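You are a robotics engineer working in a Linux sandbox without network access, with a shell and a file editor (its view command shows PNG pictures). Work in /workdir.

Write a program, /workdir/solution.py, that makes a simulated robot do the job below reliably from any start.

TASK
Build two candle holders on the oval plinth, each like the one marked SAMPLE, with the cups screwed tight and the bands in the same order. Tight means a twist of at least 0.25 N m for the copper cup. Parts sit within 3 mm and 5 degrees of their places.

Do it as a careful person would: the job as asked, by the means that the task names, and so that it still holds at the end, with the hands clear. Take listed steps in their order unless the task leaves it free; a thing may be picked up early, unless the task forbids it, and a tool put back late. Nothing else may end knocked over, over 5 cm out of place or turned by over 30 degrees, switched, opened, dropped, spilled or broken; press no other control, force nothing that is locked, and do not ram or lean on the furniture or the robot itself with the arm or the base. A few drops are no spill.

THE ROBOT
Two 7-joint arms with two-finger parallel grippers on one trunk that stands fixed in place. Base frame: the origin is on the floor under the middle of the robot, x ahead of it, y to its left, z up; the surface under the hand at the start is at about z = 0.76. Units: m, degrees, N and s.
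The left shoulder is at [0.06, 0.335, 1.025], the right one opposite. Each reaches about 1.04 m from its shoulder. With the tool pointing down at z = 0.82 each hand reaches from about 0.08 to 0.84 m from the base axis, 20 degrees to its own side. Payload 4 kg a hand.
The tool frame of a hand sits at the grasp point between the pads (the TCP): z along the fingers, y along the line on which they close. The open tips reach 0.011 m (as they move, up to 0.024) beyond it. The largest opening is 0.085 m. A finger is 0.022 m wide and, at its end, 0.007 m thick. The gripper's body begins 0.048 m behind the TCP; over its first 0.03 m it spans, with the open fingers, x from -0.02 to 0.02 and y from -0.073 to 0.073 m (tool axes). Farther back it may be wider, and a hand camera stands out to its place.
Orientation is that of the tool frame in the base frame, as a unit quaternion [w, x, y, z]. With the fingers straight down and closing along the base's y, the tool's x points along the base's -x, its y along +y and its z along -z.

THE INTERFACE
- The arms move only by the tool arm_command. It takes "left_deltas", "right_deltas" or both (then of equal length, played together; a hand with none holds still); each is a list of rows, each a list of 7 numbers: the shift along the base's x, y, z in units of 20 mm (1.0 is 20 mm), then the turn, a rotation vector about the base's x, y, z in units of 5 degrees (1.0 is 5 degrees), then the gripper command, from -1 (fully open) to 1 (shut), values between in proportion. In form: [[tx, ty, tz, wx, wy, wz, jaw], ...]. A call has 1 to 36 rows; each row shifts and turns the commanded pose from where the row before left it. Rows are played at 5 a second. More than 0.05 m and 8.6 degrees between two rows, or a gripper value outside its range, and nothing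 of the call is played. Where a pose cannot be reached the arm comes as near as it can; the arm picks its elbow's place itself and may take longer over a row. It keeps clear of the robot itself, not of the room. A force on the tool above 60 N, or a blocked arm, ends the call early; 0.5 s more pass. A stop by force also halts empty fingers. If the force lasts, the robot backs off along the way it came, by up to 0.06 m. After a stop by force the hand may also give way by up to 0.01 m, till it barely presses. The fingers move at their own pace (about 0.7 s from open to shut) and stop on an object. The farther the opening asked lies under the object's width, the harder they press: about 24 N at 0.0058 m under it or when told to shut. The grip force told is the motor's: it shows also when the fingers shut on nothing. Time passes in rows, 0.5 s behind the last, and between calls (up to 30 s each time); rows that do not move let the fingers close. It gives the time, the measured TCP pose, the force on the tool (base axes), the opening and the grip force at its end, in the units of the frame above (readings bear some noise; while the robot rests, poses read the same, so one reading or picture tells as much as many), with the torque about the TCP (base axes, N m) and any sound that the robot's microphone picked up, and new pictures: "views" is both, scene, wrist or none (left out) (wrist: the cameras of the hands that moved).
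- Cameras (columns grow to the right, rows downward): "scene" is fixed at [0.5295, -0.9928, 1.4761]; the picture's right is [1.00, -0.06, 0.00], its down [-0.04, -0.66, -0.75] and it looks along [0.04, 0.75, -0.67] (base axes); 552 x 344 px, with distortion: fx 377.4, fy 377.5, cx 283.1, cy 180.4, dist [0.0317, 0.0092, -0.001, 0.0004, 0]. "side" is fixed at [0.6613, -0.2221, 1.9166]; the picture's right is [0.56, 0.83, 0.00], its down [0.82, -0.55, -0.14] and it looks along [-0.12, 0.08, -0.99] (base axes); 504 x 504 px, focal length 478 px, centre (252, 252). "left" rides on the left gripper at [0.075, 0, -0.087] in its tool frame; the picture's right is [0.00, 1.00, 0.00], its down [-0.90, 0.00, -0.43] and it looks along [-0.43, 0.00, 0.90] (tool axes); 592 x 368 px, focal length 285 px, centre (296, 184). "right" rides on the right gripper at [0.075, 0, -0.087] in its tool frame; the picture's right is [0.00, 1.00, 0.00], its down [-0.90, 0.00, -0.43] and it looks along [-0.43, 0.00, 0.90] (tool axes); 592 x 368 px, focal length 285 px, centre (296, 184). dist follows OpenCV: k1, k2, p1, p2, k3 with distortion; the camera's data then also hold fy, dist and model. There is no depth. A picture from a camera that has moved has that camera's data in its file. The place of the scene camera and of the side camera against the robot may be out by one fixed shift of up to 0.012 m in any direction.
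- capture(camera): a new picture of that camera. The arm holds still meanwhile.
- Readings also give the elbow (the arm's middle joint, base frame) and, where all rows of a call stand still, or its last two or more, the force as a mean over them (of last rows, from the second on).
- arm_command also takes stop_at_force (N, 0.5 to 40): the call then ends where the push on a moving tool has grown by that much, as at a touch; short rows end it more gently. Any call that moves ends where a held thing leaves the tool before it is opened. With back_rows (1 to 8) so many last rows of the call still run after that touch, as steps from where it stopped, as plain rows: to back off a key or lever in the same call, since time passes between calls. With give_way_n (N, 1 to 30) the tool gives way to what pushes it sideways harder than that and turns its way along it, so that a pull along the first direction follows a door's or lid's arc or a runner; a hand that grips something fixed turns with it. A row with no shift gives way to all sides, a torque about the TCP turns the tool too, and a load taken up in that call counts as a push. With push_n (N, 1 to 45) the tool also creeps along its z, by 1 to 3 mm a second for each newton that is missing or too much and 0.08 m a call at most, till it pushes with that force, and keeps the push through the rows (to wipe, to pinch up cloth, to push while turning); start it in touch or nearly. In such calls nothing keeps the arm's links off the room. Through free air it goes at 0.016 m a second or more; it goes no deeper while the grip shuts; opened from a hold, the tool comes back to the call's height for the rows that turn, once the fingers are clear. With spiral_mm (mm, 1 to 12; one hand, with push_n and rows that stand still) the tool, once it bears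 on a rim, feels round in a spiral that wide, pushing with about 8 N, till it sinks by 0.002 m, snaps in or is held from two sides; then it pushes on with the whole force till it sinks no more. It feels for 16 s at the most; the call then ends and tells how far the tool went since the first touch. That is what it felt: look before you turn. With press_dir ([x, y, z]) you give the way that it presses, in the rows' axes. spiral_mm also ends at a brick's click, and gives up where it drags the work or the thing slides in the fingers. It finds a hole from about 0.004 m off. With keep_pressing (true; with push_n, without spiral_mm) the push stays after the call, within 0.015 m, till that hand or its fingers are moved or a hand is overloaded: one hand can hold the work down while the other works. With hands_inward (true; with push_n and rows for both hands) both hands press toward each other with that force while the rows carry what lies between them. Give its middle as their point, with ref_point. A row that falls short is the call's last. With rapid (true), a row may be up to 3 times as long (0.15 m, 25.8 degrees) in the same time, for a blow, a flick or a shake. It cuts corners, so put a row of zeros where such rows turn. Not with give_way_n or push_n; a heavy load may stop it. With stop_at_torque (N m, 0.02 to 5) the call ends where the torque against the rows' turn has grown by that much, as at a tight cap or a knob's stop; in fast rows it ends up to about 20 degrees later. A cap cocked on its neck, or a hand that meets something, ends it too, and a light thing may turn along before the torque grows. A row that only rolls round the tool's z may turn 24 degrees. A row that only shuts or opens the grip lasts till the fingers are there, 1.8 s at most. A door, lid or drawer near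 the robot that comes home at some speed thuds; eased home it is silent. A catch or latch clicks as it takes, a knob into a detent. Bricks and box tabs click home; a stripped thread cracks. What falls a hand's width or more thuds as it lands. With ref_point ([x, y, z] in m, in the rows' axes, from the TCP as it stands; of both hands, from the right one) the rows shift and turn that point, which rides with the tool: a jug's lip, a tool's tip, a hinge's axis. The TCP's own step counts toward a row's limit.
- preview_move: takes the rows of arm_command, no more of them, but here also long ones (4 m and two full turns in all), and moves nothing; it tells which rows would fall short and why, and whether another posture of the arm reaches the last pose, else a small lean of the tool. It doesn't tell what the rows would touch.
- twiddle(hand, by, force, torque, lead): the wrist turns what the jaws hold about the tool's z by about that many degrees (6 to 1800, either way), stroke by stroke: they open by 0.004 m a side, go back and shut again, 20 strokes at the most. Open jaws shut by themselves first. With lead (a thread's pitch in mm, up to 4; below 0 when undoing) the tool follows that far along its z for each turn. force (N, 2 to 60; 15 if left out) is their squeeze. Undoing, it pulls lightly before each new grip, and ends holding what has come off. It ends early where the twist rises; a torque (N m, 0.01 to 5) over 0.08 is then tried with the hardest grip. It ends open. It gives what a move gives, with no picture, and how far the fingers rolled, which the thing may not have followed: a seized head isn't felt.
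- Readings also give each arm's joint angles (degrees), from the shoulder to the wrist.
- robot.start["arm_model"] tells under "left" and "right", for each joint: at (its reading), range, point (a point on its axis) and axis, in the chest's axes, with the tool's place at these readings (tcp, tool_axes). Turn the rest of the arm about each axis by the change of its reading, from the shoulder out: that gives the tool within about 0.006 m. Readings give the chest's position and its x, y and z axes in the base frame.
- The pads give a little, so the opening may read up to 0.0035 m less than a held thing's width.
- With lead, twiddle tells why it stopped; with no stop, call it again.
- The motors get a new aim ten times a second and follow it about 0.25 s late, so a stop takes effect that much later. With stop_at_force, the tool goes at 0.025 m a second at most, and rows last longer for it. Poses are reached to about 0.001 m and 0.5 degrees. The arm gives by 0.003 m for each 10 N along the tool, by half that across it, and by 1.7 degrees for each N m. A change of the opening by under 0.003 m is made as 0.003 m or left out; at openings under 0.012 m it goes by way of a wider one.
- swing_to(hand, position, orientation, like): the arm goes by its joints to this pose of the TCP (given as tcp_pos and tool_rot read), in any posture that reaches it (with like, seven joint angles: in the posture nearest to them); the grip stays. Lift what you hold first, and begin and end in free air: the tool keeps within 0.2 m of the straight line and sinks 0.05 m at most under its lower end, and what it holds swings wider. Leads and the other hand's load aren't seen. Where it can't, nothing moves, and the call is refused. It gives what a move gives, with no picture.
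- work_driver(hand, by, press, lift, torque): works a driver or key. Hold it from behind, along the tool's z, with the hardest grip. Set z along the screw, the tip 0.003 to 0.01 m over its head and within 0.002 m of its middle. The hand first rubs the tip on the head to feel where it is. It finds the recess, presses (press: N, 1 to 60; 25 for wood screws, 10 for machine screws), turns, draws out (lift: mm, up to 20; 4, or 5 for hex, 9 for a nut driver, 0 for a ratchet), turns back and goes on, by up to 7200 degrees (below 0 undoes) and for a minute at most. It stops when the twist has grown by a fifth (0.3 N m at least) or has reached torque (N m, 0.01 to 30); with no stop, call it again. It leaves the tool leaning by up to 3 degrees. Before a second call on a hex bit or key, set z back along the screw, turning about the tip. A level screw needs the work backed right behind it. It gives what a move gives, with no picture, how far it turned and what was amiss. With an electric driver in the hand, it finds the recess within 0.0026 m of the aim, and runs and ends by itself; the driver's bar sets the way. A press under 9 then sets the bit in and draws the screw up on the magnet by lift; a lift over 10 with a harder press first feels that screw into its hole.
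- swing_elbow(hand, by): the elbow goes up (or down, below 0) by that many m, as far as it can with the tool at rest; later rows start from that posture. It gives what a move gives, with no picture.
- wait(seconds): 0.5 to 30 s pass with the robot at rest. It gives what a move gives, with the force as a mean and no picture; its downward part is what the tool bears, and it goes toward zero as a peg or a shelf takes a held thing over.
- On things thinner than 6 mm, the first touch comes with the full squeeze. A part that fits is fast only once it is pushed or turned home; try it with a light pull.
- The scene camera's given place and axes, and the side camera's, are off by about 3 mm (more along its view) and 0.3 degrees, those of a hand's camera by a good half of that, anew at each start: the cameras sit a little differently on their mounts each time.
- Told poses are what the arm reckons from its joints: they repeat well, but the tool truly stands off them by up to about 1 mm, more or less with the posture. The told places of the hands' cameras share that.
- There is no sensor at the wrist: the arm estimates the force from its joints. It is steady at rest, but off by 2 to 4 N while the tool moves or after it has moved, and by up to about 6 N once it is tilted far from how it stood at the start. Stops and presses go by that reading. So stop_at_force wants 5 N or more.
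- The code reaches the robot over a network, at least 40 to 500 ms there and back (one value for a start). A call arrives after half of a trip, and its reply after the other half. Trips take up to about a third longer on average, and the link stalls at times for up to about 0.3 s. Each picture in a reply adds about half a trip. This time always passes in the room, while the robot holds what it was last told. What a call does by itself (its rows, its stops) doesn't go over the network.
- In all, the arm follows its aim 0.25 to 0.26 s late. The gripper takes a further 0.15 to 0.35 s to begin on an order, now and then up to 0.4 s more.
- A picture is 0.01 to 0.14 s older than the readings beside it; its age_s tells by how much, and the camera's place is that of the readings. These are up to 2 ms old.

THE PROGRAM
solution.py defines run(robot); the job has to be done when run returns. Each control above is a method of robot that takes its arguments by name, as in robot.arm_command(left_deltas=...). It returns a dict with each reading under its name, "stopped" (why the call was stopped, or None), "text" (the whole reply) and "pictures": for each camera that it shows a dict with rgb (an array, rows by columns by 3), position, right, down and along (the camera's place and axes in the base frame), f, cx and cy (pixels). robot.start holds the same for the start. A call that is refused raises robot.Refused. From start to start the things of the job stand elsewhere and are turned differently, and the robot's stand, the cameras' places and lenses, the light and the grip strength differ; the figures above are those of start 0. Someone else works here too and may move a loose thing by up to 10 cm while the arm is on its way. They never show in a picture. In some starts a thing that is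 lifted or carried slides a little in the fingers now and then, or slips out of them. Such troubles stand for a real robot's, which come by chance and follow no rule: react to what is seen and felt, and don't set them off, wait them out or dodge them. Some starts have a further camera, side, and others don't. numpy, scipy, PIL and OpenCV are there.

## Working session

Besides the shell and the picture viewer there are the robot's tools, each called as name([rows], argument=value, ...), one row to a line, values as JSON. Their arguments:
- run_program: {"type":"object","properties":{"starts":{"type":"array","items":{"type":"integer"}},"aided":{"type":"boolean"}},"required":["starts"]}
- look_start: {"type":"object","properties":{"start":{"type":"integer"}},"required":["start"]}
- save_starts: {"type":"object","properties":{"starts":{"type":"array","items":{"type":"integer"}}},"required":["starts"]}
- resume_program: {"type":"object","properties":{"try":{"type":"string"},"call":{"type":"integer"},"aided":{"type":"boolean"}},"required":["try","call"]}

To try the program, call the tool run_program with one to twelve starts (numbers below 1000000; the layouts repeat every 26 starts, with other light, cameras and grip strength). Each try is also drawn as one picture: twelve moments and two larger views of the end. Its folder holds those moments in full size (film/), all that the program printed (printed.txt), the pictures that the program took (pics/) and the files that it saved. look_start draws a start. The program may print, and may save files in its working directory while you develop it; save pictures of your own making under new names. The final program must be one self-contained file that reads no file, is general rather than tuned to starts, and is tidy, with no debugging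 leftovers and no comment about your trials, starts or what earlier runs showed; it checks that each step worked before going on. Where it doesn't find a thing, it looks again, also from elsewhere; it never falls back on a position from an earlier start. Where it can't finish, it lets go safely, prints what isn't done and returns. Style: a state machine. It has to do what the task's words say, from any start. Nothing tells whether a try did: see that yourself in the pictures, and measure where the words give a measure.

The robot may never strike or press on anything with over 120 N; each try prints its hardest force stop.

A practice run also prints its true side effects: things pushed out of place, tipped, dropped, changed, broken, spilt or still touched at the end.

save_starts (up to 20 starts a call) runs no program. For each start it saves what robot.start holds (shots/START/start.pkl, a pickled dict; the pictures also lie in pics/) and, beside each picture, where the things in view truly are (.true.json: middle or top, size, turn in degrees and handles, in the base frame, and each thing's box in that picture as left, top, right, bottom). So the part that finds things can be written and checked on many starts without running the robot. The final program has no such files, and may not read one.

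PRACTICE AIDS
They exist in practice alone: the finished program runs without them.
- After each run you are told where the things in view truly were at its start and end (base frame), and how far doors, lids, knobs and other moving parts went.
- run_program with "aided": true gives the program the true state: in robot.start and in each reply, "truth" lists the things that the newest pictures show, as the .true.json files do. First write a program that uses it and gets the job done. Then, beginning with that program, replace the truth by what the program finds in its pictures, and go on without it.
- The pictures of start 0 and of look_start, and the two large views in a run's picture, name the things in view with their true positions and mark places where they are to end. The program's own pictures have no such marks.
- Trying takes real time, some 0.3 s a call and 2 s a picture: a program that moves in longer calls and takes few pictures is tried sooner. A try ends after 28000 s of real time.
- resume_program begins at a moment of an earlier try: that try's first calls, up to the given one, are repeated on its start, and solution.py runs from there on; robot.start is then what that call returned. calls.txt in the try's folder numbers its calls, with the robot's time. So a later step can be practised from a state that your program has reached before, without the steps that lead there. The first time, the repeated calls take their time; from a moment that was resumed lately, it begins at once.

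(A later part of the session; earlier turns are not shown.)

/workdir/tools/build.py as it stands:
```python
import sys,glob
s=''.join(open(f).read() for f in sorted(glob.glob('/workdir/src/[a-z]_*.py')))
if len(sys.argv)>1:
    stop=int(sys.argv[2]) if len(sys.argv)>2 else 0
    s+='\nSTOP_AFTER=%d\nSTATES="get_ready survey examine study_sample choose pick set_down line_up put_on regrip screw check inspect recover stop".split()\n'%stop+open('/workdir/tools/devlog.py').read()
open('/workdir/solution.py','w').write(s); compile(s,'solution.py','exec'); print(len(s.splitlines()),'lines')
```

```bash
cd /workdir && sed -n 1500,1810p solution.py
```

```text
                found += self.relocations(part, seat)
            for move in found:
                move.cost += 1.5 * rank
            moves += found
            if cheapest(moves) < 1.5 * (rank + 1) + 3 * (not part.upright):
                break
        return moves

    def relocations(self, part, seat):
        """Moves that put the part on a bare place, standing if that can be done."""
        planner, spots = Planner(self.hands, part, self.everything(but=part), self.clutter), self.free_spots(part, seat)
        moves = list(planner.stagings(spots))
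        rolls = part.kind in ("cup", "candle") and not part.upright
        return [*moves, *planner.shifts(spots)] if rolls and cheapest(moves) > 3 else moves

    def free_spots(self, part, seat):
        """A few bare places to put a part on, on its way to the seat, each with a cost."""
        room = Room(self.everything(but=part), self.clutter)
        spots = []
        for spot in lattice(0.45, 61, 2) + (*seat[:2], TABLE):
            inside = cv2.pointPolygonTest(self.ground, (float(spot[0]), float(spot[1])), True)
            spare = room.distance(spot) - part.shape.radius if inside > 0 else 0
            if spare > 0.012:
                far = 4 * max(apart(spot, seat) - 0.2, 0) + 6 * max(spot[0] - 0.6, 0)
                spots.append((spot, 2 * part.upright + far + ramp(spare, 0.04, 0.012) + 0.5 * ramp(inside, 0.04, 0)))
        best = []
        for spot, cost in sorted(spots, key=last_of):
            fresh = not part.upright or self.astray(part) or apart(spot, part.pose.p) > 0.08
            if fresh and len(best) < 6 and all(apart(spot, other) > 0.07 for other, _ in best):
                best += [] if self.hemmed_in(Thing(part.kind, Pose(spot))) else [(spot, cost)]
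        return best

    # ---- states: moving a part

    def pick(self):
        move, hand, thing = self.move, self.move.hand, self.move.thing
        hand.opening = move.width + SPARE
        self.travel(hand, over(move.start * move.grip, 0.05), look=True, margin=0.02)
        view = hand.view().behind(self.stacked())
        self.parts.remove(thing)
        seen = verify(thing.kind, [view], [thing.pose], 0.01, alone=False)
        around = self.loose(find_parts([view], thing.middle[:2] - 0.13, thing.middle[:2] + 0.13))
        self.parts += [seen] if seen else []
        new = [part for part in around if part.merit > 0.55 and angle(view.pose.p - part.middle, Z) < 55
               and self.believed(part) and all(apart(part.middle, old.middle) > 0.02 for old in self.parts)]
        self.parts += new
        if not seen or seen.name != thing.name:
            print(f"The {thing.name} is not where it was.")
            hand.mishaps.append(hand.pose)
            if any(part.name == thing.name for part in new):
                return self.choose
            self.doubt(thing)
            return self.look_again(f"the {thing.name}")
        move.start = seen.pose * thing.pose.inverse() * move.start
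        if Room(new).clearance((move.start * move.grip).apply(hand_cloud(hand.opening))) < 0.003:
            return self.choose
        self.take()
        self.parts.remove(seen)
        return self.line_up if move.builds else self.set_down

    def take(self):
        """Come down round the move's part and grip it."""
        move, hand = self.move, self.move.hand
        tool = move.start * move.grip
        hand.settle(over(tool, hand.pose.p[2] - tool.p[2]))
        if hand.feel(tool, 0.005) > 0.003:
            raise Trouble(f"the fingers met something beside the {move.thing.name}")
        self.grip()
        move.grip = move.first_grip = move.start.inverse() * hand.pose

    def see_hold(self):
        """Find in the last picture how the part now sits in the fingers, and return it as it is in the room."""
        move, hand = self.move, self.move.hand
        self.check_hold()
        shape, pose, views = move.thing.shape, hand.pose * move.grip.inverse(), [hand.view().behind(self.stacked())]
        pinch = hand.pose.apply(Z * (tip_reach(move.width) - 0.011))
        found = [fit(shape, views, pose, (0.5, 0.3, 0.4, 0.2, 0.3, 0), pose.R)]
        for drop in np.arange(0.002, shape.height / 4, 0.008):
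            for tilts, slack in (([0], 1), (range(-24, 25, 3), 3)):
                guesses = [pose.turned(turn(pose.R[:, 1], tilt), pinch).shifted(-drop * Z) for tilt in tilts]
                guess = search(shape, views, guesses, lattice(0.008, 17, 2)[:, [0, 2, 1]] @ pose.R.T)
                slid, support = fit(shape, views, guess, (2, 0.3, 2, 0.5, slack, 0), guess.R)
                found.append((slid, support - 0.07 - np.dot(slid.distance(pose), (4, 0.008))))
        pose, support = max(found, key=last_of)
        if support < 0.35:
            raise Trouble(f"the {move.thing.name} can't be made out in the fingers")
        move.grip = pose.inverse() * hand.pose
        return Thing(move.thing.kind, pose)

    def set_down(self):
        move, hand = self.move, self.move.hand
        self.travel(hand, (move.end * move.grip).shifted(0.015 * Z), look=True)
        self.see_hold()
        tool = move.end * move.grip
        hand.settle(tool.shifted(Z * max(hand.pose.p[2] - tool.p[2], 0.01)))
        left = hand.feel(tool.shifted(-0.003 * Z), 0.002)
        self.check_hold()
        if left > 0.009:
            raise Trouble(f"something is in the way of the {move.thing.name}")
        self.let_go()
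        part = Thing(move.thing.kind, move.end, move.thing.colour, 1.0)
        if not rest_pose(part):
            self.leads = [(part.kind, np.array([*part.middle[:2], TABLE]))]
            return self.examine
        part.pose = rest_pose(part)
        self.parts.append(part)
        return self.choose

    def see_holder(self, view, rod, blockers=()):
        """Find in the view where the holder on this rod now stands: by its cup, or by the plinth while it has none."""
        marks = [step for step in self.steps if step.done and step.rod == rod and step.kind in ("cup", "band")]
        views = [view.behind([*blockers, *self.stacked(but=marks)])]
        if marks:
            shape, poses = banded_cup(len(marks) - 1), [marks[0].pose(self.plinth)]
        else:
            shape, poses = SHAPES["plinth"], [self.plinth.pose * Pose(R=turn(Z, yaw)) for yaw in np.linspace(-9, 9, 13)]
        pose = search(shape, views, poses, lattice(0.012, 25, 2))
        pose, support = fit(shape, views, pose, (2, 2, 0.5, 0, 0, 0 if marks else 1))
        if support > 0.5:
            self.plinth.pose = self.plinth.pose.shifted((pose.p - poses[0].p) * [1, 1, 0]) if marks else pose
        return support > 0.5

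    def see_swivel(self, view, rod):
        """Find in the view how far the plinth has turned about this rod."""
        shape, pivot, views = self.plinth.shape, Step(rod, "cup").pose(self.plinth).p, [view.behind(self.stacked())]
        poses = [self.plinth.pose.turned(turn(Z, yaw), pivot) for yaw in range(-45, 16)]
        pose, support = fit(shape, views, search(shape, views, poses, lattice(0.002, 3, 2)), (1, 1, 0.5, 0, 0, 1))
        if support > 0.5:
            self.plinth.pose = self.plinth.pose.turned(pose.R @ self.plinth.pose.R.T, pivot)
        return support > 0.5

    def line_up(self):
        move, hand, step = self.move, self.move.hand, self.step
        self.travel(hand, viewpoint(move.end, step.kind) * move.grip, look=True)
        held = self.see_hold()
        if step.kind == "cup" and move.slid:
            print("The cup has slid in the fingers; it is put down and taken anew.")
            move.end = move.start
            return self.set_down
        if not self.see_holder(hand.view(), step.rod, [held]):
            raise Trouble("the holder is not where it was")
        move.end = Pose(step.pose(self.plinth).p, move.end.R)
        return self.put_on

    def put_on(self):
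        move, hand, step = self.move, self.move.hand, self.step
        entry = move.end.shifted(Z * (ENTRIES[step.kind] - step.seat) + TRIALS[self.attempts])
        depth = 0.0055 if step.kind == "cup" else 0.008
        tool = entry * move.grip
        hand.go([tool.shifted(Z * max(hand.pose.p[2] - tool.p[2], 0.008))])
        hand.settle(tool.shifted(0.003 * Z))
        hand.feel(tool.shifted(-depth * Z), 0.001, look=True)
        held = self.see_hold().pose
        if np.linalg.norm(held.p - entry.p + depth * Z) > 0.003 or angle(held.axis, Z) > 7:
            return self.back_off()
        if step.kind == "cup":
            step.begun = True
            return self.screw
        tool, stack = hand.pose, Room([self.plinth, *self.stacked()])
        lowest = (move.end * move.grip).p[2] + 0.001
        while tool.p[2] > lowest and stack.clearance(tool.shifted(-0.002 * Z).apply(hand_cloud(move.width))) > 0.001:
            tool = tool.shifted(-0.001 * Z)
        if hand.feel(tool, 0.003) > 0.008:
            return self.back_off()
        self.let_go()
        step.begun = step.done = True
        return self.check

    def back_off(self):
        """Lift a part that doesn't go on, to line it up anew."""
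        hand = self.move.hand
        self.check_hold()
        rise = TABLE + ENTRIES[self.step.kind] + 0.012 - (hand.pose * self.move.grip.inverse()).p[2]
        hand.go(hand.between(hand.pose, hand.pose.shifted(Z * rise), 0.004))
        self.attempts += 1
        if self.attempts == len(TRIALS):
            raise Trouble(f"the {self.step.name} doesn't go on")
        return self.line_up

    # ---- states: screwing a cup tight

    def regrip(self):
        move, hand, step = self.move, self.move.hand, self.step
        self.confirm([step])
        hand.opening = move.width + SPARE
        move.start = Pose(step.pose(self.plinth).p + 0.002 * Z, move.end.R)
        self.travel(hand, over(move.start * move.grip, 0.05))
        self.take()
        return self.screw

    def twist(self, axis, degrees, pace, **options):
        """Turn the held cup clockwise, pace degrees a row, while pressing the holder down; then let go.

        Returns the turn made, the twist that letting go took off the hand, and whether the stroke ran to its end.
        """
        hand = self.move.hand
        start = hand.pose
        angles = np.linspace(0, -degrees, int(np.ceil(degrees / pace)) + 1)[1:]
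        free = hand.press([start.turned(turn(Z, a), axis) for a in angles], 11, **options)
        self.check_hold()
        torque = hand.read("torque")[2]
        self.let_go()
        made = (heading(start.R[:, 1]) - heading(hand.pose.R[:, 1]) + 20) % 360 - 20
        return made, torque - hand.read("torque")[2], free

    def screw(self):
        """Long strokes while the cup runs freely, short ones that measure the twist once it is stiff."""
        move, hand = self.move, self.move.hand
        home = hand.pose
        axis = (home * move.grip.inverse()).p
        first, last = move.sweep
        at, turned, stiff, twists = 0.0, 0.0, False, []
        while turned < 2400 and len(twists) < 12:
            if stiff:
                made, torque, free = self.twist(axis, 10, 2)
                twists.append(torque)
            else:
                made, torque, free = self.twist(axis, at - last, 8, stop_at_torque=0.3)
                twists.clear()
            at, turned = at - made, turned + made
            if any(sum(twist > least for twist in twists) >= count for count, least in TIGHT.items()):
                print(f"The cup is tight after {turned:.0f} degrees, with a twist of {max(twists):.2f} N m.")
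                self.step.done = True
                return self.check
            stiff = not free or torque > 0.15 or max(twists[-3:], default=0) > 0.22
            goal = first if not stiff or at - last < 15 else at
            sunk = home.shifted(-Z * min(turned / 360, 4) * 0.001)
            poses = [sunk.turned(turn(Z, a), axis) for a in np.linspace(at, goal, int(abs(goal - at) / 8) + 2)[1:]]
            hand.go(poses)
            if np.linalg.norm(hand.pose.p - poses[-1].p) > 0.001:
                hand.go(poses[-1:])
            at = goal
            self.grip()
        raise Trouble("the cup doesn't get tight")

    # ---- states: checking the work

    def see_seated(self, view, step):
        """Whether the view shows the step's part in its place."""
        if step.colour:
            return read_bands([view], Step(step.rod, "cup").pose(self.plinth))[step.place] == step.colour
        thing, views = step.thing(self.plinth), [view.behind(self.stacked(but=[step]))]
        pose = search(thing.shape, views, [thing.pose], lattice(0.002, 5, 3))
        pose, support = fit(thing.shape, views, pose, (1, 1, 1, 2, 2, 0))
        return support > 0.45 and abs(pose.p[2] - thing.pose.p[2]) < 0.005 and angle(pose.axis, Z) < 5

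    def confirm(self, steps):
        """Make sure by looking that these parts of one holder are in their places; else they are to be done anew."""
        rod, found = steps[0].rod, False
        target = np.mean([step.thing(self.plinth).middle for step in steps], axis=0)
        for view in islice(self.views_of(self.move.hand, target, 0.23, 19.5, 40), 3):
            if self.see_holder(view, rod) and (steps[0].kind != "cup" or self.see_swivel(view, rod)):
                steps, found = [step for step in steps if not self.see_seated(view, step)], True
                if not steps:
                    return
        if not found:
            raise Trouble("the holder is not where it was")
        for step in steps:
            step.begun = step.done = False
        raise Trouble(f"the {steps[0].name} is not in its place")

    def check(self):
        self.confirm([self.step])
        self.misses = self.troubles = self.moves = 0
        for hand in self.hands:
            hand.mishaps.clear()
        return self.choose

    def inspect(self):
        for rod in (-1, 1):
            self.confirm([step for step in self.steps if step.rod == rod and step.kind in ("band", "candle")])
        return self.stop

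    # ---- states: trouble and the end

    def recover(self):
        if self.move:
            move, hand, step = self.move, self.move.hand, self.step
            hand.mishaps.append(hand.pose)
            if self.still_holding() and not self.on_holder:
                self.put_back()
            hand.set_opening(max(hand.opening, move.width + SPARE))
            self.holding = False
            self.doubt(move.thing)
            if move.builds and not step.begun and apart((hand.pose * move.grip.inverse()).p, move.end.p) < 0.006:
                print(f"The {step.name} was lost right over its place.")
                step.begun, step.done = True, step.kind != "cup"
                return self.check
            self.travel(hand, hand.pose.shifted(0.03 * Z))
        for hand in self.hands:
            self.park(hand)
        return self.survey if self.troubles < MOST_TROUBLES else self.stop

    def put_back(self):
        """Lower the held part onto the table, where it was taken from if the arm gets there."""
        hand, tool = self.move.hand, self.move.start * self.move.grip
        hand.play(self.route(hand, tool.shifted(0.015 * Z)))
        hand.feel(hand.pose.shifted(Z * (tool.p[2] - 0.003 - hand.pose.p[2])), 0.002)

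    def stop(self):
        for hand in self.hands:
            self.park(hand)
        return None


def run(robot):
    Job(robot).run()
```

```bash
cd /workdir && ls runs/029_start3020 && head -c 1500 runs/029_start3020/calls.txt
```

```text
calls.txt
film
film.png
pics
printed.txt
solution.py
1 0.9 s arm_command
2 9.5 s swing_to
3 10.7 s arm_command
4 18.9 s swing_to
5 20.0 s arm_command
6 25.4 s arm_command
7 29.4 s arm_command
8 34.5 s arm_command
9 38.0 s arm_command
10 51.8 s swing_to
11 52.9 s arm_command
12 60.5 s arm_command
13 63.5 s arm_command
14 68.0 s arm_command
15 71.7 s arm_command
16 76.9 s arm_command
17 84.0 s arm_command
18 99.0 s swing_to
19 107.0 s arm_command
20 115.3 s arm_command
21 115.7 s preview_move
22 122.1 s arm_command
23 123.9 s arm_command
24 125.0 s arm_command
25 127.9 s arm_command
26 129.9 s arm_command
27 135.4 s arm_command
28 137.9 s arm_command
29 140.0 s arm_command
30 141.2 s arm_command
31 144.7 s arm_command
32 149.0 s arm_command
33 150.5 s arm_command
34 152.5 s arm_command
35 157.9 s arm_command
36 166.2 s arm_command
37 166.6 s preview_move
38 175.2 s arm_command
39 176.6 s arm_command
40 178.7 s arm_command
41 179.8 s arm_command
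42 182.9 s arm_command
43 184.9 s arm_command
44 189.3 s arm_command
45 191.2 s arm_command
46 192.5 s arm_command
47 193.6 s arm_command
48 197.2 s arm_command
49 201.3 s arm_command
50 203.1 s arm_command
51 205.0 s arm_command
52 210.0 s arm_command
53 218.8 s arm_command
54 220.2 s arm_command
55 220.6 s preview_move
56 229.2 s arm_command
57 230.8 s arm_command
58 231.9 s arm_command
59 235.1 s arm_command
60 237.3 s arm_command
61 241.2 s arm_command
62 243.2 s arm_command
63 244.6 s arm_command
64 245.7 s arm_command
65 249.3 s arm_command
66 252.2 s arm_command
67 253.7 s arm_comma# notes (dev)
```

```bash
cd /workdir && cp solution.py /tmp/solution_029_clean.py; ls runs/029_start3000/film runs/029_start3000/pics | head -150; cat tools/devlog.py; cat tools/tr.py
```

```text
runs/029_start3000/film:
00_0s.png
01_57s.png
02_110s.png
03_181s.png
04_255s.png
05_363s.png
06_559s.png
07_778s.png
08_1032s.png
09_1224s.png
10_1443s.png
11_1634s.png

runs/029_start3000/pics:
000_left.json
000_left.png
000_right.json
000_right.png
000_scene.json
000_scene.png
000_side.json
000_side.png
008_left.json
008_left.png
010_left.json
010_left.png
011_left.json
011_left.png
017_right.json
017_right.png
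019_right.json
019_right.png
020_right.json
020_right.png
022_right.json
022_right.png
023_right.json
023_right.png
031_right.json
031_right.png
033_right.json
033_right.png
034_right.json
034_right.png
038_right.json
038_right.png
041_right.json
041_right.png
044_right.json
044_right.png
045_right.json
045_right.png
046_right.json
046_right.png
050_right.json
050_right.png
056_right.json
056_right.png
061_right.json
061_right.png
066_right.json
066_right.png
068_right.json
068_right.png
074_right.json
074_right.png
079_right.json
079_right.png
084_right.json
084_right.png
086_right.json
086_right.png
092_right.json
092_right.png
097_right.json
097_right.png
098_right.json
098_right.png
102_right.json
102_right.png
106_left.json
106_left.png
112_left.json
112_left.png
116_left.json
116_left.png
121_left.json
121_left.png
126_right.json
126_right.png
131_right.json
131_right.png
138_right.json
138_right.png
144_right.json
144_right.png
148_right.json
148_right.png
192_right.json
192_right.png
194_right.json
194_right.png
199_right.json
199_right.png
204_right.json
204_right.png
208_right.json
208_right.png
210_right.json
210_right.png
216_right.json
216_right.png
220_right.json
220_right.png
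224_right.json
224_right.png
226_right.json
226_right.png
232_right.json
232_right.png
236_right.json
236_right.png
240_right.json
240_right.png
242_right.json
242_right.png
248_right.json
248_right.png
252_right.json
252_right.png
256_right.json
256_right.png
260_left.json
260_left.png
265_left.json
265_left.png
270_left.json
270_left.png
272_left.json
272_left.png
275_right.json
275_right.png
276_right.json
276_right.png
277_right.json
277_right.png
280_left.json
280_left.png
282_left.json


# ================= DEV ONLY =================
import pickle as _pk, time as _time
np.set_printoptions(precision=4,suppress=True,linewidth=200)
_LOG=[]; _CTX={'state':'','call':0,'job':None}
def _p(*a):
    with open('trace.txt','a') as f: print(*a,file=f)
class _Robot:
    def __init__(s,r): s._r=r; s.start=r.start; s.Refused=r.Refused
    def __getattr__(s,n):
        f=getattr(s._r,n)
        def g(**k):
            _CTX['call']+=1; rep=f(**k)
            h='left' if 'left_deltas' in k else 'right'
            if n=='arm_command':
                rows=k[h+'_deltas']; o={a:b for a,b in k.items() if 'deltas' not in a and b!='none'}
                _p('   #%d t=%.0f %s n=%d'%(_CTX['call'],rep['time'],h[0],len(rows)),o or '','p',rep[h+'_tcp_pos'],'F',rep[h+'_force'],'T',rep[h+'_torque'],'gap',rep[h+'_finger_gap'],'q',[round(q) for q in rep[h+'_joint angles']],(rep['stopped'] or '')[10:75],[ (a,str(b)[:150]) for a,b in rep.items() if 'sound' in a or 'reach' in a or 'heard' in a] or '')
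                for P in rep.get('pictures',{}).values(): P['call']=_CTX['call']
                if rep.get('pictures'): _LOG.append(dict(what='pic',call=_CTX['call']))
                if rep.get('truth') and rep.get('pictures'): _LOG.append(dict(what='truth',call=_CTX['call'],truth=rep['truth']))
            else: _p('   #%d'%_CTX['call'],n,rep['text'][:200] if n=='preview_move' else (k.get('hand'),rep.get(k.get('hand','')+'_joint angles'),rep['stopped']))
            return rep
        return g
_vi=View.__init__
def _vinit(s,picture,pose,white=(1,1,1)):
    _vi(s,picture,pose,white); s.call=picture.get('call'); s.white=white
View.__init__=_vinit
_hv=Hand.view
def _hview(s,shot=None):
    v=_hv(s,shot); pic,tool,gap=shot or s.shot()
    _LOG.append(dict(what='view',call=v.call,hand=s.name,state=_CTX['state'],cam=(v.pose.p,v.pose.R),tool=(tool.p,tool.R),gap=gap,white=s.white,f=pic['f'],cx=pic['cx'],cy=pic['cy'])); return v
Hand.view=_hview
_fit=fit
def fit(shape,views,pose,slack,*a,**k):
    r=_fit(shape,views,pose,slack,*a,**k)
    import sys
    fr=sys._getframe(1); who=fr.f_code.co_name; 
    if who=='verify': who=fr.f_back.f_code.co_name
    if who not in ('<listcomp>','find_parts','find_plinth','find_sample'):
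        kind=([n for n,v in SHAPES.items() if v is shape] or ['cup%d'%round((shape.pieces[0].z[0]-0.0355)/0.018)])[0]
        _LOG.append(dict(what='fit',who=who,kind=kind,calls=[v.call for v in views],start=(pose.p,pose.R),pose=(r[0].p,r[0].R),support=r[1],slack=slack,blockers=[(t.kind,t.pose.p,t.pose.R) for t in views[0].blockers]))
        _p('   fit',who,kind,'p',r[0].p,'moved',np.round((r[0].p-pose.p)*1000,1),'tilt %.1f'%angle(r[0].axis,Z),'sup %.2f'%r[1])
    return r
def _wrap(name):
    f=getattr(Job,name)
    def g(self):
        _CTX['state']=name; t0=_time.process_time()
        _p('==',name,(self.step.name,self.step.rod) if self.step else '')
        try: r=f(self)
        except Exception as e: _p('!!',name,repr(e)); raise
        finally: _pk.dump(_LOG,open('log.pkl','wb'))
        if name=='survey': _p('  parts',[(t.name,np.round(t.middle[:2],3).tolist(),round(t.merit,2),'' if t.upright else 'L') for t in self.parts],'plinth',self.plinth and (self.plinth.pose.p,round(heading(self.plinth.pose.R[:,0]),1),round(self.plinth.merit,2)),'sample',self.sample and (self.sample.pose.p,round(self.sample.merit,2)))
        if name=='choose' and r in (self.pick,self.regrip):
            m=self.move; _p('  move',m.hand.name,m.thing.name,m.start.p,'->',m.end.p,'tilt %.0f'%(angle(m.grip.axis,-Z)*np.sign(m.grip.axis[0]+1e-6)),'rolls %.0f %.0f'%(m.hand.roll(m.start*m.grip),m.hand.roll(m.end*m.grip)),'cost %.2f'%m.cost,m.sweep,'cpu %.1f'%(_time.process_time()-t0))
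        if STOP_AFTER and sum(s.done for s in self.steps)>=STOP_AFTER and name=='check': return self.stop
        return r
    g.__name__=name; setattr(Job,name,g)
for _n in STATES: 
    if hasattr(Job,_n): _wrap(_n)
Job.report=lambda self: print('left:',[s.name for s in self.todo][:1],len(self.todo),'troubles',self.troubles)
def run(robot):
    Job(_Robot(robot)).run()
# tr.py run [from-call to-call] : compact trace
import sys,re
L=open(f'/workdir/runs/{sys.argv[1]}/trace.txt').read().split('\n')
a,b=(int(sys.argv[2]),int(sys.argv[3])) if len(sys.argv)>3 else (0,0)
n=0
for l in L:
    m=re.match(r'   #(\d+)',l)
    if m: n=int(m.group(1))
    if b:
        if a<=n<=b:
            l=l.replace("'press_dir': [0, 0, -1]",'').replace("'stop_at_force': 7",'F7').replace("'views': 'wrist'",'V').replace("'stop_at_torque'",'T').replace("'push_n'",'P').replace(', ',' ').replace('0.','.')
            print(re.sub(r'\s+',' ',l)[:int(sys.argv[4]) if len(sys.argv)>4 else 210])
    elif not m and not l.startswith('=='): print(n,re.sub(r'\s+',' ',l.replace('np.float64',''))[:170])
```

```bash
cd /workdir && python3 tools/build.py dev
```

```text
1872 lines
```

run_program(starts=[3020,3000], aided=true)

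```text
start 3020: the program ran to its end; ended at 1464 s after 480 calls; force stops 0; side effects: none; picture: runs/030_start3020/film.png
truly, at the start (base frame, m): oval plinth middle [0.691, 0.033, 0.794], turned -179.0 degrees; domed foot middle [0.667, 0.33, 0.77], turned -10.0 degrees; crystal bead middle [0.55, 0.024, 0.771], turned -41.0 degrees; silver rhinestone band middle [0.735, 0.479, 0.769], turned -157.0 degrees; black rhinestone band middle [0.679, 0.152, 0.769], turned 75.0 degrees; pink rhinestone band middle [0.609, 0.443, 0.769], turned 69.0 degrees; silver rhinestone band middle [0.586, 0.324, 0.769], turned 176.0 degrees; pink flameless candle middle [0.584, 0.153, 0.788], turned -162.0 degrees; domed foot middle [0.768, -0.071, 0.77], turned 173.0 degrees; crystal bead middle [0.672, -0.313, 0.771], turned 56.0 degrees; silver rhinestone band middle [0.524, -0.149, 0.769], turned -91.0 degrees; black rhinestone band middle [0.664, -0.091, 0.769], turned 28.0 degrees; pink rhinestone band middle [0.516, -0.063, 0.769], turned -157.0 degrees; silver rhinestone band middle [0.581, -0.262, 0.769], turned -81.0 degrees; pink flameless candle middle [0.63, -0.186, 0.788], turned 175.0 degrees; copper cup middle [0.786, 0.306, 0.787], turned -134.0 degrees
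truly, at the end (base frame, m): oval plinth middle [0.709, 0.049, 0.794], turned 158.0 degrees; domed foot middle [0.761, 0.028, 0.786], turned -4.0 degrees; crystal bead middle [0.761, 0.029, 0.807], turned -101.0 degrees; silver rhinestone band middle [0.657, 0.07, 0.863], turned 168.0 degrees; black rhinestone band middle [0.657, 0.071, 0.881], turned 107.0 degrees; pink rhinestone band middle [0.762, 0.028, 0.899], turned 90.0 degrees; silver rhinestone band middle [0.761, 0.028, 0.917], turned -147.0 degrees; pink flameless candle middle [0.657, 0.07, 0.943], turned 144.0 degrees; domed foot middle [0.658, 0.07, 0.786], turned 123.0 degrees; crystal bead middle [0.657, 0.07, 0.807], turned 96.0 degrees; silver rhinestone band middle [0.657, 0.069, 0.917], turned -116.0 degrees; black rhinestone band middle [0.761, 0.027, 0.881], turned 65.0 degrees; pink rhinestone band middle [0.657, 0.07, 0.899], turned -105.0 degrees; silver rhinestone band middle [0.761, 0.028, 0.863], turned -75.0 degrees; pink flameless candle middle [0.76, 0.028, 0.943], turned -164.0 degrees; copper cup middle [0.761, 0.028, 0.874], turned -22.0 degrees
The sample's bands, from below: silver, black, pink, silver
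pick: the foot is not in the fingers
A foot is found at [0.657 0.241 0.77 ], tilted by 0 degrees.
The cup is tight after 1610 degrees, with a twist of 0.66 N m.
The cup is tight after 1466 degrees, with a twist of 0.57 N m.
left: [] 0 troubles 0

start 3000: the program ran to its end; ended at 1217 s after 441 calls; force stops 0; side effects: none; picture: runs/030_start3000/film.png
truly, at the start (base frame, m): oval plinth middle [0.701, -0.13, 0.794], turned -79.0 degrees; domed foot middle [0.612, 0.111, 0.77], turned -33.0 degrees; crystal bead middle [0.702, 0.262, 0.771], turned -92.0 degrees; silver rhinestone band middle [0.587, 0.213, 0.769], turned -65.0 degrees; black rhinestone band middle [0.546, -0.037, 0.769], turned -4.0 degrees; pink rhinestone band middle [0.591, 0.337, 0.769], turned -126.0 degrees; silver rhinestone band middle [0.731, 0.084, 0.769], turned 170.0 degrees; pink flameless candle middle [0.623, 0.019, 0.788], turned 91.0 degrees; domed foot middle [0.571, -0.293, 0.77], turned -101.0 degrees; crystal bead middle [0.567, -0.374, 0.771], turned 70.0 degrees; silver rhinestone band middle [0.69, -0.509, 0.769], turned -90.0 degrees; black rhinestone band middle [0.754, -0.308, 0.769], turned 72.0 degrees; pink rhinestone band middle [0.559, -0.166, 0.769], turned 66.0 degrees; silver rhinestone band middle [0.554, -0.508, 0.769], turned 126.0 degrees; pink flameless candle middle [0.675, -0.286, 0.788], turned -130.0 degrees; copper cup middle [0.727, 0.196, 0.787], turned 1.0 degrees
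truly, at the end (base frame, m): oval plinth middle [0.702, -0.129, 0.794], turned -80.0 degrees; domed foot middle [0.692, -0.074, 0.786], turned -54.0 degrees; crystal bead middle [0.691, -0.075, 0.807], turned -51.0 degrees; silver rhinestone band middle [0.692, -0.074, 0.863], turned -2.0 degrees; black rhinestone band middle [0.691, -0.073, 0.881], turned 64.0 degrees; pink rhinestone band middle [0.691, -0.073, 0.899], turned 137.0 degrees; silver rhinestone band middle [0.692, -0.074, 0.917], turned 165.0 degrees; pink flameless candle middle [0.691, -0.073, 0.943], turned 84.0 degrees; domed foot middle [0.712, -0.183, 0.786], turned -119.0 degrees; crystal bead middle [0.712, -0.183, 0.807], turned 84.0 degrees; silver rhinestone band middle [0.711, -0.184, 0.917], turned -62.0 degrees; black rhinestone band middle [0.711, -0.184, 0.881], turned 87.0 degrees; pink rhinestone band middle [0.711, -0.184, 0.899], turned 124.0 degrees; silver rhinestone band middle [0.712, -0.184, 0.863], turned 109.0 degrees; pink flameless candle middle [0.711, -0.184, 0.943], turned 124.0 degrees; copper cup middle [0.692, -0.074, 0.874], turned -121.0 degrees
The sample's bands, from below: silver, black, pink, silver
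The cup is tight after 1472 degrees, with a twist of 0.47 N m.
The cup is tight after 1465 degrees, with a twist of 0.53 N m.
line_up: the right arm was stopped: stopped in row 11 (right hand): the held thing left the tool; the commanded pose is now the measured one
left: [] 0 troubles 0
```

```bash
cd /workdir && grep -n "^==\|move" runs/030_start3020/trace.txt | grep -v "fit" | sed -n 30,70p | cut -c1-220; cat tools/screwtr.py
```

```text
190:== pick ('bead', -1)
197:== line_up ('bead', -1)
203:== put_on ('bead', -1)
213:== check ('bead', -1)
218:== choose ('bead', -1)
220:   #93 preview_move every row is in reach
221:  move right bead [ 0.6704 -0.3123  0.7601] -> [0.6359 0.0319 0.796 ] tilt 15 rolls -32 0 cost 0.41 None cpu 0.2
222:== pick ('bead', 1)
229:== line_up ('bead', 1)
235:== put_on ('bead', 1)
245:== check ('bead', 1)
250:== choose ('bead', 1)
253:   #110 preview_move every row is in reach
254:  move left cup [0.8231 0.3455 0.7899] -> [0.6405 0.2431 0.76  ] tilt -50 rolls -49 -89 cost 0.52 None cpu 2.1
255:== pick ('cup', -1)
262:== set_down ('cup', -1)
277:== choose ('cup', -1)
278:   #121 preview_move every row is in reach
279:  move left cup [0.6405 0.2431 0.76  ] -> [0.7455 0.0331 0.818 ] tilt 25 rolls -39 0 cost 2.25 (np.float64(45.0), np.float64(-45.0)) cpu 2.3
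280:== pick ('cup', -1)
287:== line_up ('cup', -1)
299:== put_on ('cup', -1)
313:== screw ('cup', -1)
437:== check ('cup', -1)
444:== choose ('cup', -1)
445:   #258 preview_move every row is in reach
446:  move left silver band [ 0.5804 -0.2613  0.7603] -> [0.7588 0.029  0.854 ] tilt 25 rolls -19 0 cost 1.00 None cpu 0.1
447:== pick ('silver band', -1)
454:== line_up ('silver band', -1)
460:== put_on ('silver band', -1)
470:== check ('silver band', -1)
474:== choose ('silver band', -1)
475:   #273 preview_move every row is in reach
476:  move left black band [ 0.6623 -0.0907  0.7606] -> [0.7624 0.0279 0.872 ] tilt 25 rolls 26 0 cost 1.01 None cpu 0.1
477:== pick ('black band', -1)
484:== line_up ('black band', -1)
490:== put_on ('black band', -1)
500:== check ('black band', -1)
504:== choose ('black band', -1)
505:   #288 preview_move every row is in reach
506:  move left pink band [0.6081 0.4425 0.7596] -> [0.7626 0.0282 0.89  ] tilt 25 rolls 56 0 cost 2.54 None cpu 0.3
import sys,re
for run in sys.argv[1:]:
    L=open(f'/workdir/runs/{run}/trace.txt').read().split('\n'); on=False; prev=None; out=[]
    for l in L:
        if l.startswith('=='):
            if out: print(run,' '.join(out)); out=[]
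            on='screw' in l; continue
        m=re.match(r'   #(\d+).* n=(\d+) (.*?) ?p \[(.*?)\] F \[(.*?)\] T \[(.*?)\] gap (\S+) q \[(.*?)\] ?(.*)',l)
        if not on or not m: continue
        T=float(m.group(6).split(',')[2]); q7=int(m.group(8).split(',')[6])
        if prev and 'push_n' in prev[0]:
            out.append('%s%s%+d:%.2f'%('' if 'torque' in prev[0] else 'p','!' if prev[3] else '',prev[2]-prev[4],prev[1]-T))
        prev=(m.group(3),T,q7,m.group(9).strip(),prev[2] if prev else q7)
```

```bash
cd /workdir && python3 tools/screwtr.py 030_start3020 030_start3000; python3 tools/tr.py 030_start3020 205 258 230
```

```text
030_start3020 +0:0.02 +103:0.04 +103:0.02 +103:-0.05 +102:-0.02 +103:0.04 +103:0.03 +103:0.02 +103:0.01 +102:-0.08 +103:-0.04 !+103:-0.02 p+9:0.00 +103:0.13 +102:0.06 !+102:0.02 p+9:0.06 +102:0.10 +101:0.06 !+55:-0.03 p+12:-0.03 !+25:-0.04 p+10:0.29 p+11:0.37 p+11:0.66
030_start3020 +154:0.04 +264:0.03 +265:0.02 +265:0.05 +265:0.03 !+142:-0.19 p+8:0.57
030_start3000 +0:-0.02 -270:0.01 -269:0.05 -269:0.12 !-16:0.03 p-9:0.03 -269:0.02 !-159:-0.17 p-8:0.47 p-8:0.47
030_start3000 !+0:-0.11 p-11:0.07 -152:0.03 !-20:0.06 p-10:0.08 -151:0.04 -152:0.04 -152:0.01 -151:0.03 -151:0.04 -152:0.05 -151:0.06 -151:0.00 !-55:-0.37 p-10:0.53
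 #205 t=662 l n=1 p [.7427 .0323 .9203] F [.1 2.8 -.7] T [-.4 -.07 -.21] gap .0633 q [34 56 9 44 14 65 -56] 
 #206 t=664 l n=1 p [.7437 .0309 .9205] F [2.4 -1.5 -.6] T [-.42 .03 -.07] gap .0488 q [34 56 9 46 14 63 -56] 
 #207 t=668 l n=12 {P: 11 T: .3} p [.7477 .042 .9199] F [.2 -.6 -.1] T [-.16 -.22 .16] gap .0488 q [3 60 -36 45 12 62 46] row 12 (left hand): the torque grew by the amount asked; the com 
 #208 t=669 l n=1 p [.7477 .042 .9199] F [-.4 .3 -.1] T [-.21 -.17 .14] gap .0633 q [3 60 -36 45 12 63 46] 
 #209 t=673 l n=12 p [.742 .0337 .92] F [-.4 2.2 -.2] T [-.34 -.05 -.23] gap .0633 q [34 56 9 45 13 64 -56] 
 #210 t=675 l n=1 p [.7428 .0316 .92] F [4.2 .3 -.9] T [-.29 .08 -.22] gap .0488 q [34 56 9 45 13 64 -56] 
 #211 t=677 l n=5 {P: 11 } p [.7422 .033 .92] F [-3.2 2.5 11.6] T [-.08 -.02 -.04] gap .0488 q [32 53 6 52 14 57 -47] 
 #212 t=679 l n=1 p [.7422 .033 .9199] F [.0 1.4 -.3] T [-.28 -.07 -.1] gap .0633 q [32 53 6 52 14 56 -47] 
 #213 t=680 l n=2 p [.7423 .0349 .9155] F [.5 2.1 -.3] T [-.34 .07 -.14] gap .0633 q [34 57 9 44 13 65 -55] 
 #214 t=681 l n=1 p [.7422 .0325 .9203] F [.2 1.6 -.6] T [-.23 .06 -.14] gap .0633 q [34 56 9 44 13 65 -56] 
 #215 t=684 l n=1 p [.7426 .0315 .9201] F [2.0 1.0 -.6] T [-.42 .05 -.2] gap .0488 q [34 56 9 44 13 65 -56] 
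 #216 t=688 l n=12 {P: 11 T: .3} p [.7476 .0432 .9198] F [6.4 2.8 1.2] T [-.38 .32 .15] gap .0488 q [3 60 -35 45 12 63 46] 
 #217 t=690 l n=1 p [.7476 .0434 .9196] F [.7 .0 .1] T [-.1 .11 .05] gap .0633 q [3 60 -35 45 12 63 47] 
 #218 t=693 l n=12 p [.7368 .0294 .9156] F [2.3 1.8 -.2] T [-.35 .37 -.13] gap .0633 q [35 56 9 46 12 63 -56] 
 #219 t=694 l n=1 p [.7431 .0339 .9206] F [.7 2.4 -.9] T [-.51 .1 -.22] gap .0633 q [34 56 10 44 13 65 -56] 
 #220 t=695 l n=1 p [.7417 .0338 .9185] F [.5 1.8 -.8] T [-.46 .14 -.2] gap .0633 q [35 56 10 45 13 64 -56] 
 #221 t=697 l n=1 p [.7426 .0317 .9197] F [.9 -.6 -1.1] T [-.34 .02 -.11] gap .0488 q [35 56 9 44 13 64 -55] 
 #222 t=702 l n=12 {P: 11 T: .3} p [.7479 .043 .9195] F [6.4 1.5 11.9] T [-.22 .32 .15] gap .0488 q [4 60 -34 44 11 63 46] 
 #223 t=704 l n=1 p [.7479 .0431 .9194] F [-.9 .6 .3] T [-.09 -.16 .09] gap .0628 q [4 60 -34 44 11 63 46] 
 #224 t=708 l n=12 p [.7377 .0314 .9154] F [1.4 1.7 -.9] T [-.24 .23 -.11] gap .0628 q [35 56 10 46 12 64 -55] 
 #225 t=710 l n=1 p [.742 .0327 .9193] F [.4 2.3 -.8] T [-.4 .12 -.16] gap .0628 q [35 56 10 45 12 64 -56] 
 #226 t=711 l n=1 p [.743 .0341 .919] F [.0 2.3 -2.0] T [-.35 -.02 -.12] gap .0628 q [35 56 10 44 12 65 -55] 
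 #227 t=713 l n=1 p [.7441 .0331 .9202] F [3.8 1.5 -1.5] T [-.44 -.07 -.2] gap .0488 q [35 56 10 44 12 65 -55] 
 #228 t=716 l n=12 {P: 11 T: .3} p [.7446 .0404 .9198] F [1.0 .8 -.3] T [-.42 .14 -.06] gap .0488 q [15 49 -14 61 12 45 0] row 8 (left hand): the torque grew by the amount asked; the comm 
 #229 t=718 l n=1 p [.7446 .0403 .9198] F [.6 .7 -.1] T [-.2 .08 -.03] gap .0633 q [15 49 -14 61 12 45 0] 
 #230 t=719 l n=1 p [.7431 .037 .9187] F [1.5 1.7 -.5] T [-.23 .28 -.01] gap .0633 q [16 50 -14 60 12 46 0] 
 #231 t=721 l n=1 p [.745 .0399 .92] F [1.9 3.3 -.2] T [-.21 -.11 -.09] gap .0488 q [16 50 -14 59 12 47 0] 
 #232 t=723 l n=5 {P: 11 } p [.7465 .0408 .9197] F [-1.0 7.7 1.2] T [-.49 .15 -.04] gap .0488 q [11 51 -20 58 11 48 12] 
 #233 t=725 l n=1 p [.7465 .041 .9196] F [-.2 .0 -.9] T [-.18 -.04 -.01] gap .0633 q [11 51 -20 59 11 48 12] 
 #234 t=728 l n=8 p [.7404 .0302 .9154] F [-.5 2.4 -1.6] T [-.36 -.11 -.14] gap .0633 q [35 57 10 44 11 65 -55] 
 #235 t=730 l n=1 p [.7421 .0328 .92] F [.0 2.0 -.7] T [-.33 .0 -.09] gap .0633 q [35 56 11 45 12 64 -55] 
 #236 t=732 l n=1 p [.743 .0333 .9195] F [.7 2.2 -1.2] T [-.3 .1 -.13] gap .0633 q [35 56 11 45 12 64 -55] 
 #237 t=734 l n=1 p [.7428 .0318 .9194] F [2.2 .0 -1.4] T [-.32 .1 -.15] gap .0488 q [35 56 11 45 12 64 -55] 
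 #238 t=736 l n=12 {P: 11 T: .3} p [.7434 .0369 .9193] F [.2 3.1 -.4] T [-.31 .05 -.26] gap .0488 q [28 50 1 59 13 48 -30] row 4 (left hand): the torque grew by the amount asked; the comm 
 #239 t=737 l n=1 p [.7439 .0357 .919] F [.7 1.3 -.4] T [-.21 .14 -.22] gap .0628 q [28 50 1 59 13 48 -30] 
 #240 t=738 l n=1 p [.7418 .0362 .919] F [.9 2.3 -.6] T [-.34 .14 -.2] gap .0628 q [28 50 1 58 12 50 -30] 
 #241 t=740 l n=1 p [.7431 .0347 .9197] F [.7 1.2 -.1] T [-.17 .2 -.08] gap .0628 q [27 50 0 57 12 51 -29] 
 #242 t=742 l n=1 p [.7435 .0368 .9197] F [2.1 5.1 1.0] T [-.17 .39 -.26] gap .0488 q [27 50 0 57 12 51 -29] 
 #243 t=744 l n=5 {P: 11 } p [.7461 .0366 .9196] F [-.8 6.3 9.4] T [-.66 -.03 .27] gap .0488 q [23 49 -4 60 12 47 -19] 
 #244 t=746 l n=1 p [.7461 .0366 .9196] F [-.5 1.6 -.6] T [-.3 -.1 -.02] gap .0628 q [23 49 -4 60 12 46 -19] 
 #245 t=747 l n=1 p [.74 .0348 .9168] F [-.2 .6 -1.0] T [-.2 -.05 .02] gap .0628 q [23 50 -5 59 12 49 -17] 
 #246 t=748 l n=1 p [.7421 .0353 .9188] F [1.0 1.0 -.6] T [-.17 .06 -.15] gap .0628 q [24 49 -4 59 12 48 -18] 
 #247 t=750 l n=1 p [.7427 .0372 .9193] F [1.4 3.8 -.6] T [-.22 -.07 -.07] gap .0488 q [23 49 -4 59 12 48 -19] 
 #248 t=752 l n=5 {P: 11 } p [.7457 .0365 .9187] F [.7 3.2 11.2] T [-.34 -.15 .27] gap .0488 q [19 49 -10 61 12 44 -8] 
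 #249 t=754 l n=1 p [.7457 .0366 .9185] F [1.3 2.2 -1.9] T [-.42 .11 -.1] gap .0628 q [19 49 -10 62 12 44 -8] 
 #250 t=755 l n=1 p [.7397 .0353 .9165] F [.8 1.3 .2] T [-.22 .22 -.05] gap .0628 q [19 50 -10 59 11 48 -6] 
 #251 t=756 l n=1 p [.7427 .0364 .9188] F [-.3 1.5 -.3] T [-.29 .15 -.07] gap .0628 q [19 49 -10 60 11 47 -7] 
 #252 t=758 l n=1 p [.7428 .0375 .9191] F [1.1 2.8 -.8] T [-.19 .09 -.02] gap .0488 q [19 49 -10 60 11 47 -7] 
 #253 t=760 l n=5 {P: 11 } p [.7462 .0371 .9186] F [4.3 2.9 8.7] T [-.53 .08 .56] gap .0488 q [14 50 -15 60 11 46 4] 
 #254 t=762 l n=1 p [.7463 .0373 .9185] F [1.8 .2 -.3] T [-.18 .31 -.1] gap .0628 q [14 50 -16 60 11 46 4] 
== check ('cup' -1)
 #255 t=765 l n=7 p [.743 .0373 .9614] F [.9 1.3 -.6] T [-.26 .06 -.04] gap .0628 q [15 48 -16 55 10 54 6] 
 #256 t=766 l n=1 p [.7468 .0374 .9661] F [.2 1.0 -.2] T [-.24 .0 -.07] gap .0628 q [14 48 -16 55 10 52 5] 
 #257 t=772 l n=24 {V} p [.6822 .0271 .9796] F [.5 2.4 -.9] T [-.46 .14 -.1] gap .0849 q [18 49 -35 53 41 72 126] 
 fit see_holder cup0 p [.7588 .029 .8182] moved [ 1.9 -.4 .2] tilt .0 sup .50
 fit see_swivel plinth p [.7105 .0501 .7609] moved [ .4 -.2 . ] tilt .0 sup .86
 fit see_seated cup p [.7629 .0286 .8176] moved [ 2.1 .6 -1.4] tilt .3 sup .82
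== choose ('cup' -1)
 #258 preview_move every row is in reach
 move left silver band [ .5804 -.2613 .7603] -> [.7588 .029 .854 ] tilt 25 rolls -19 0 cost 1.00 None cpu .1
== pick ('silver band' -1)
```

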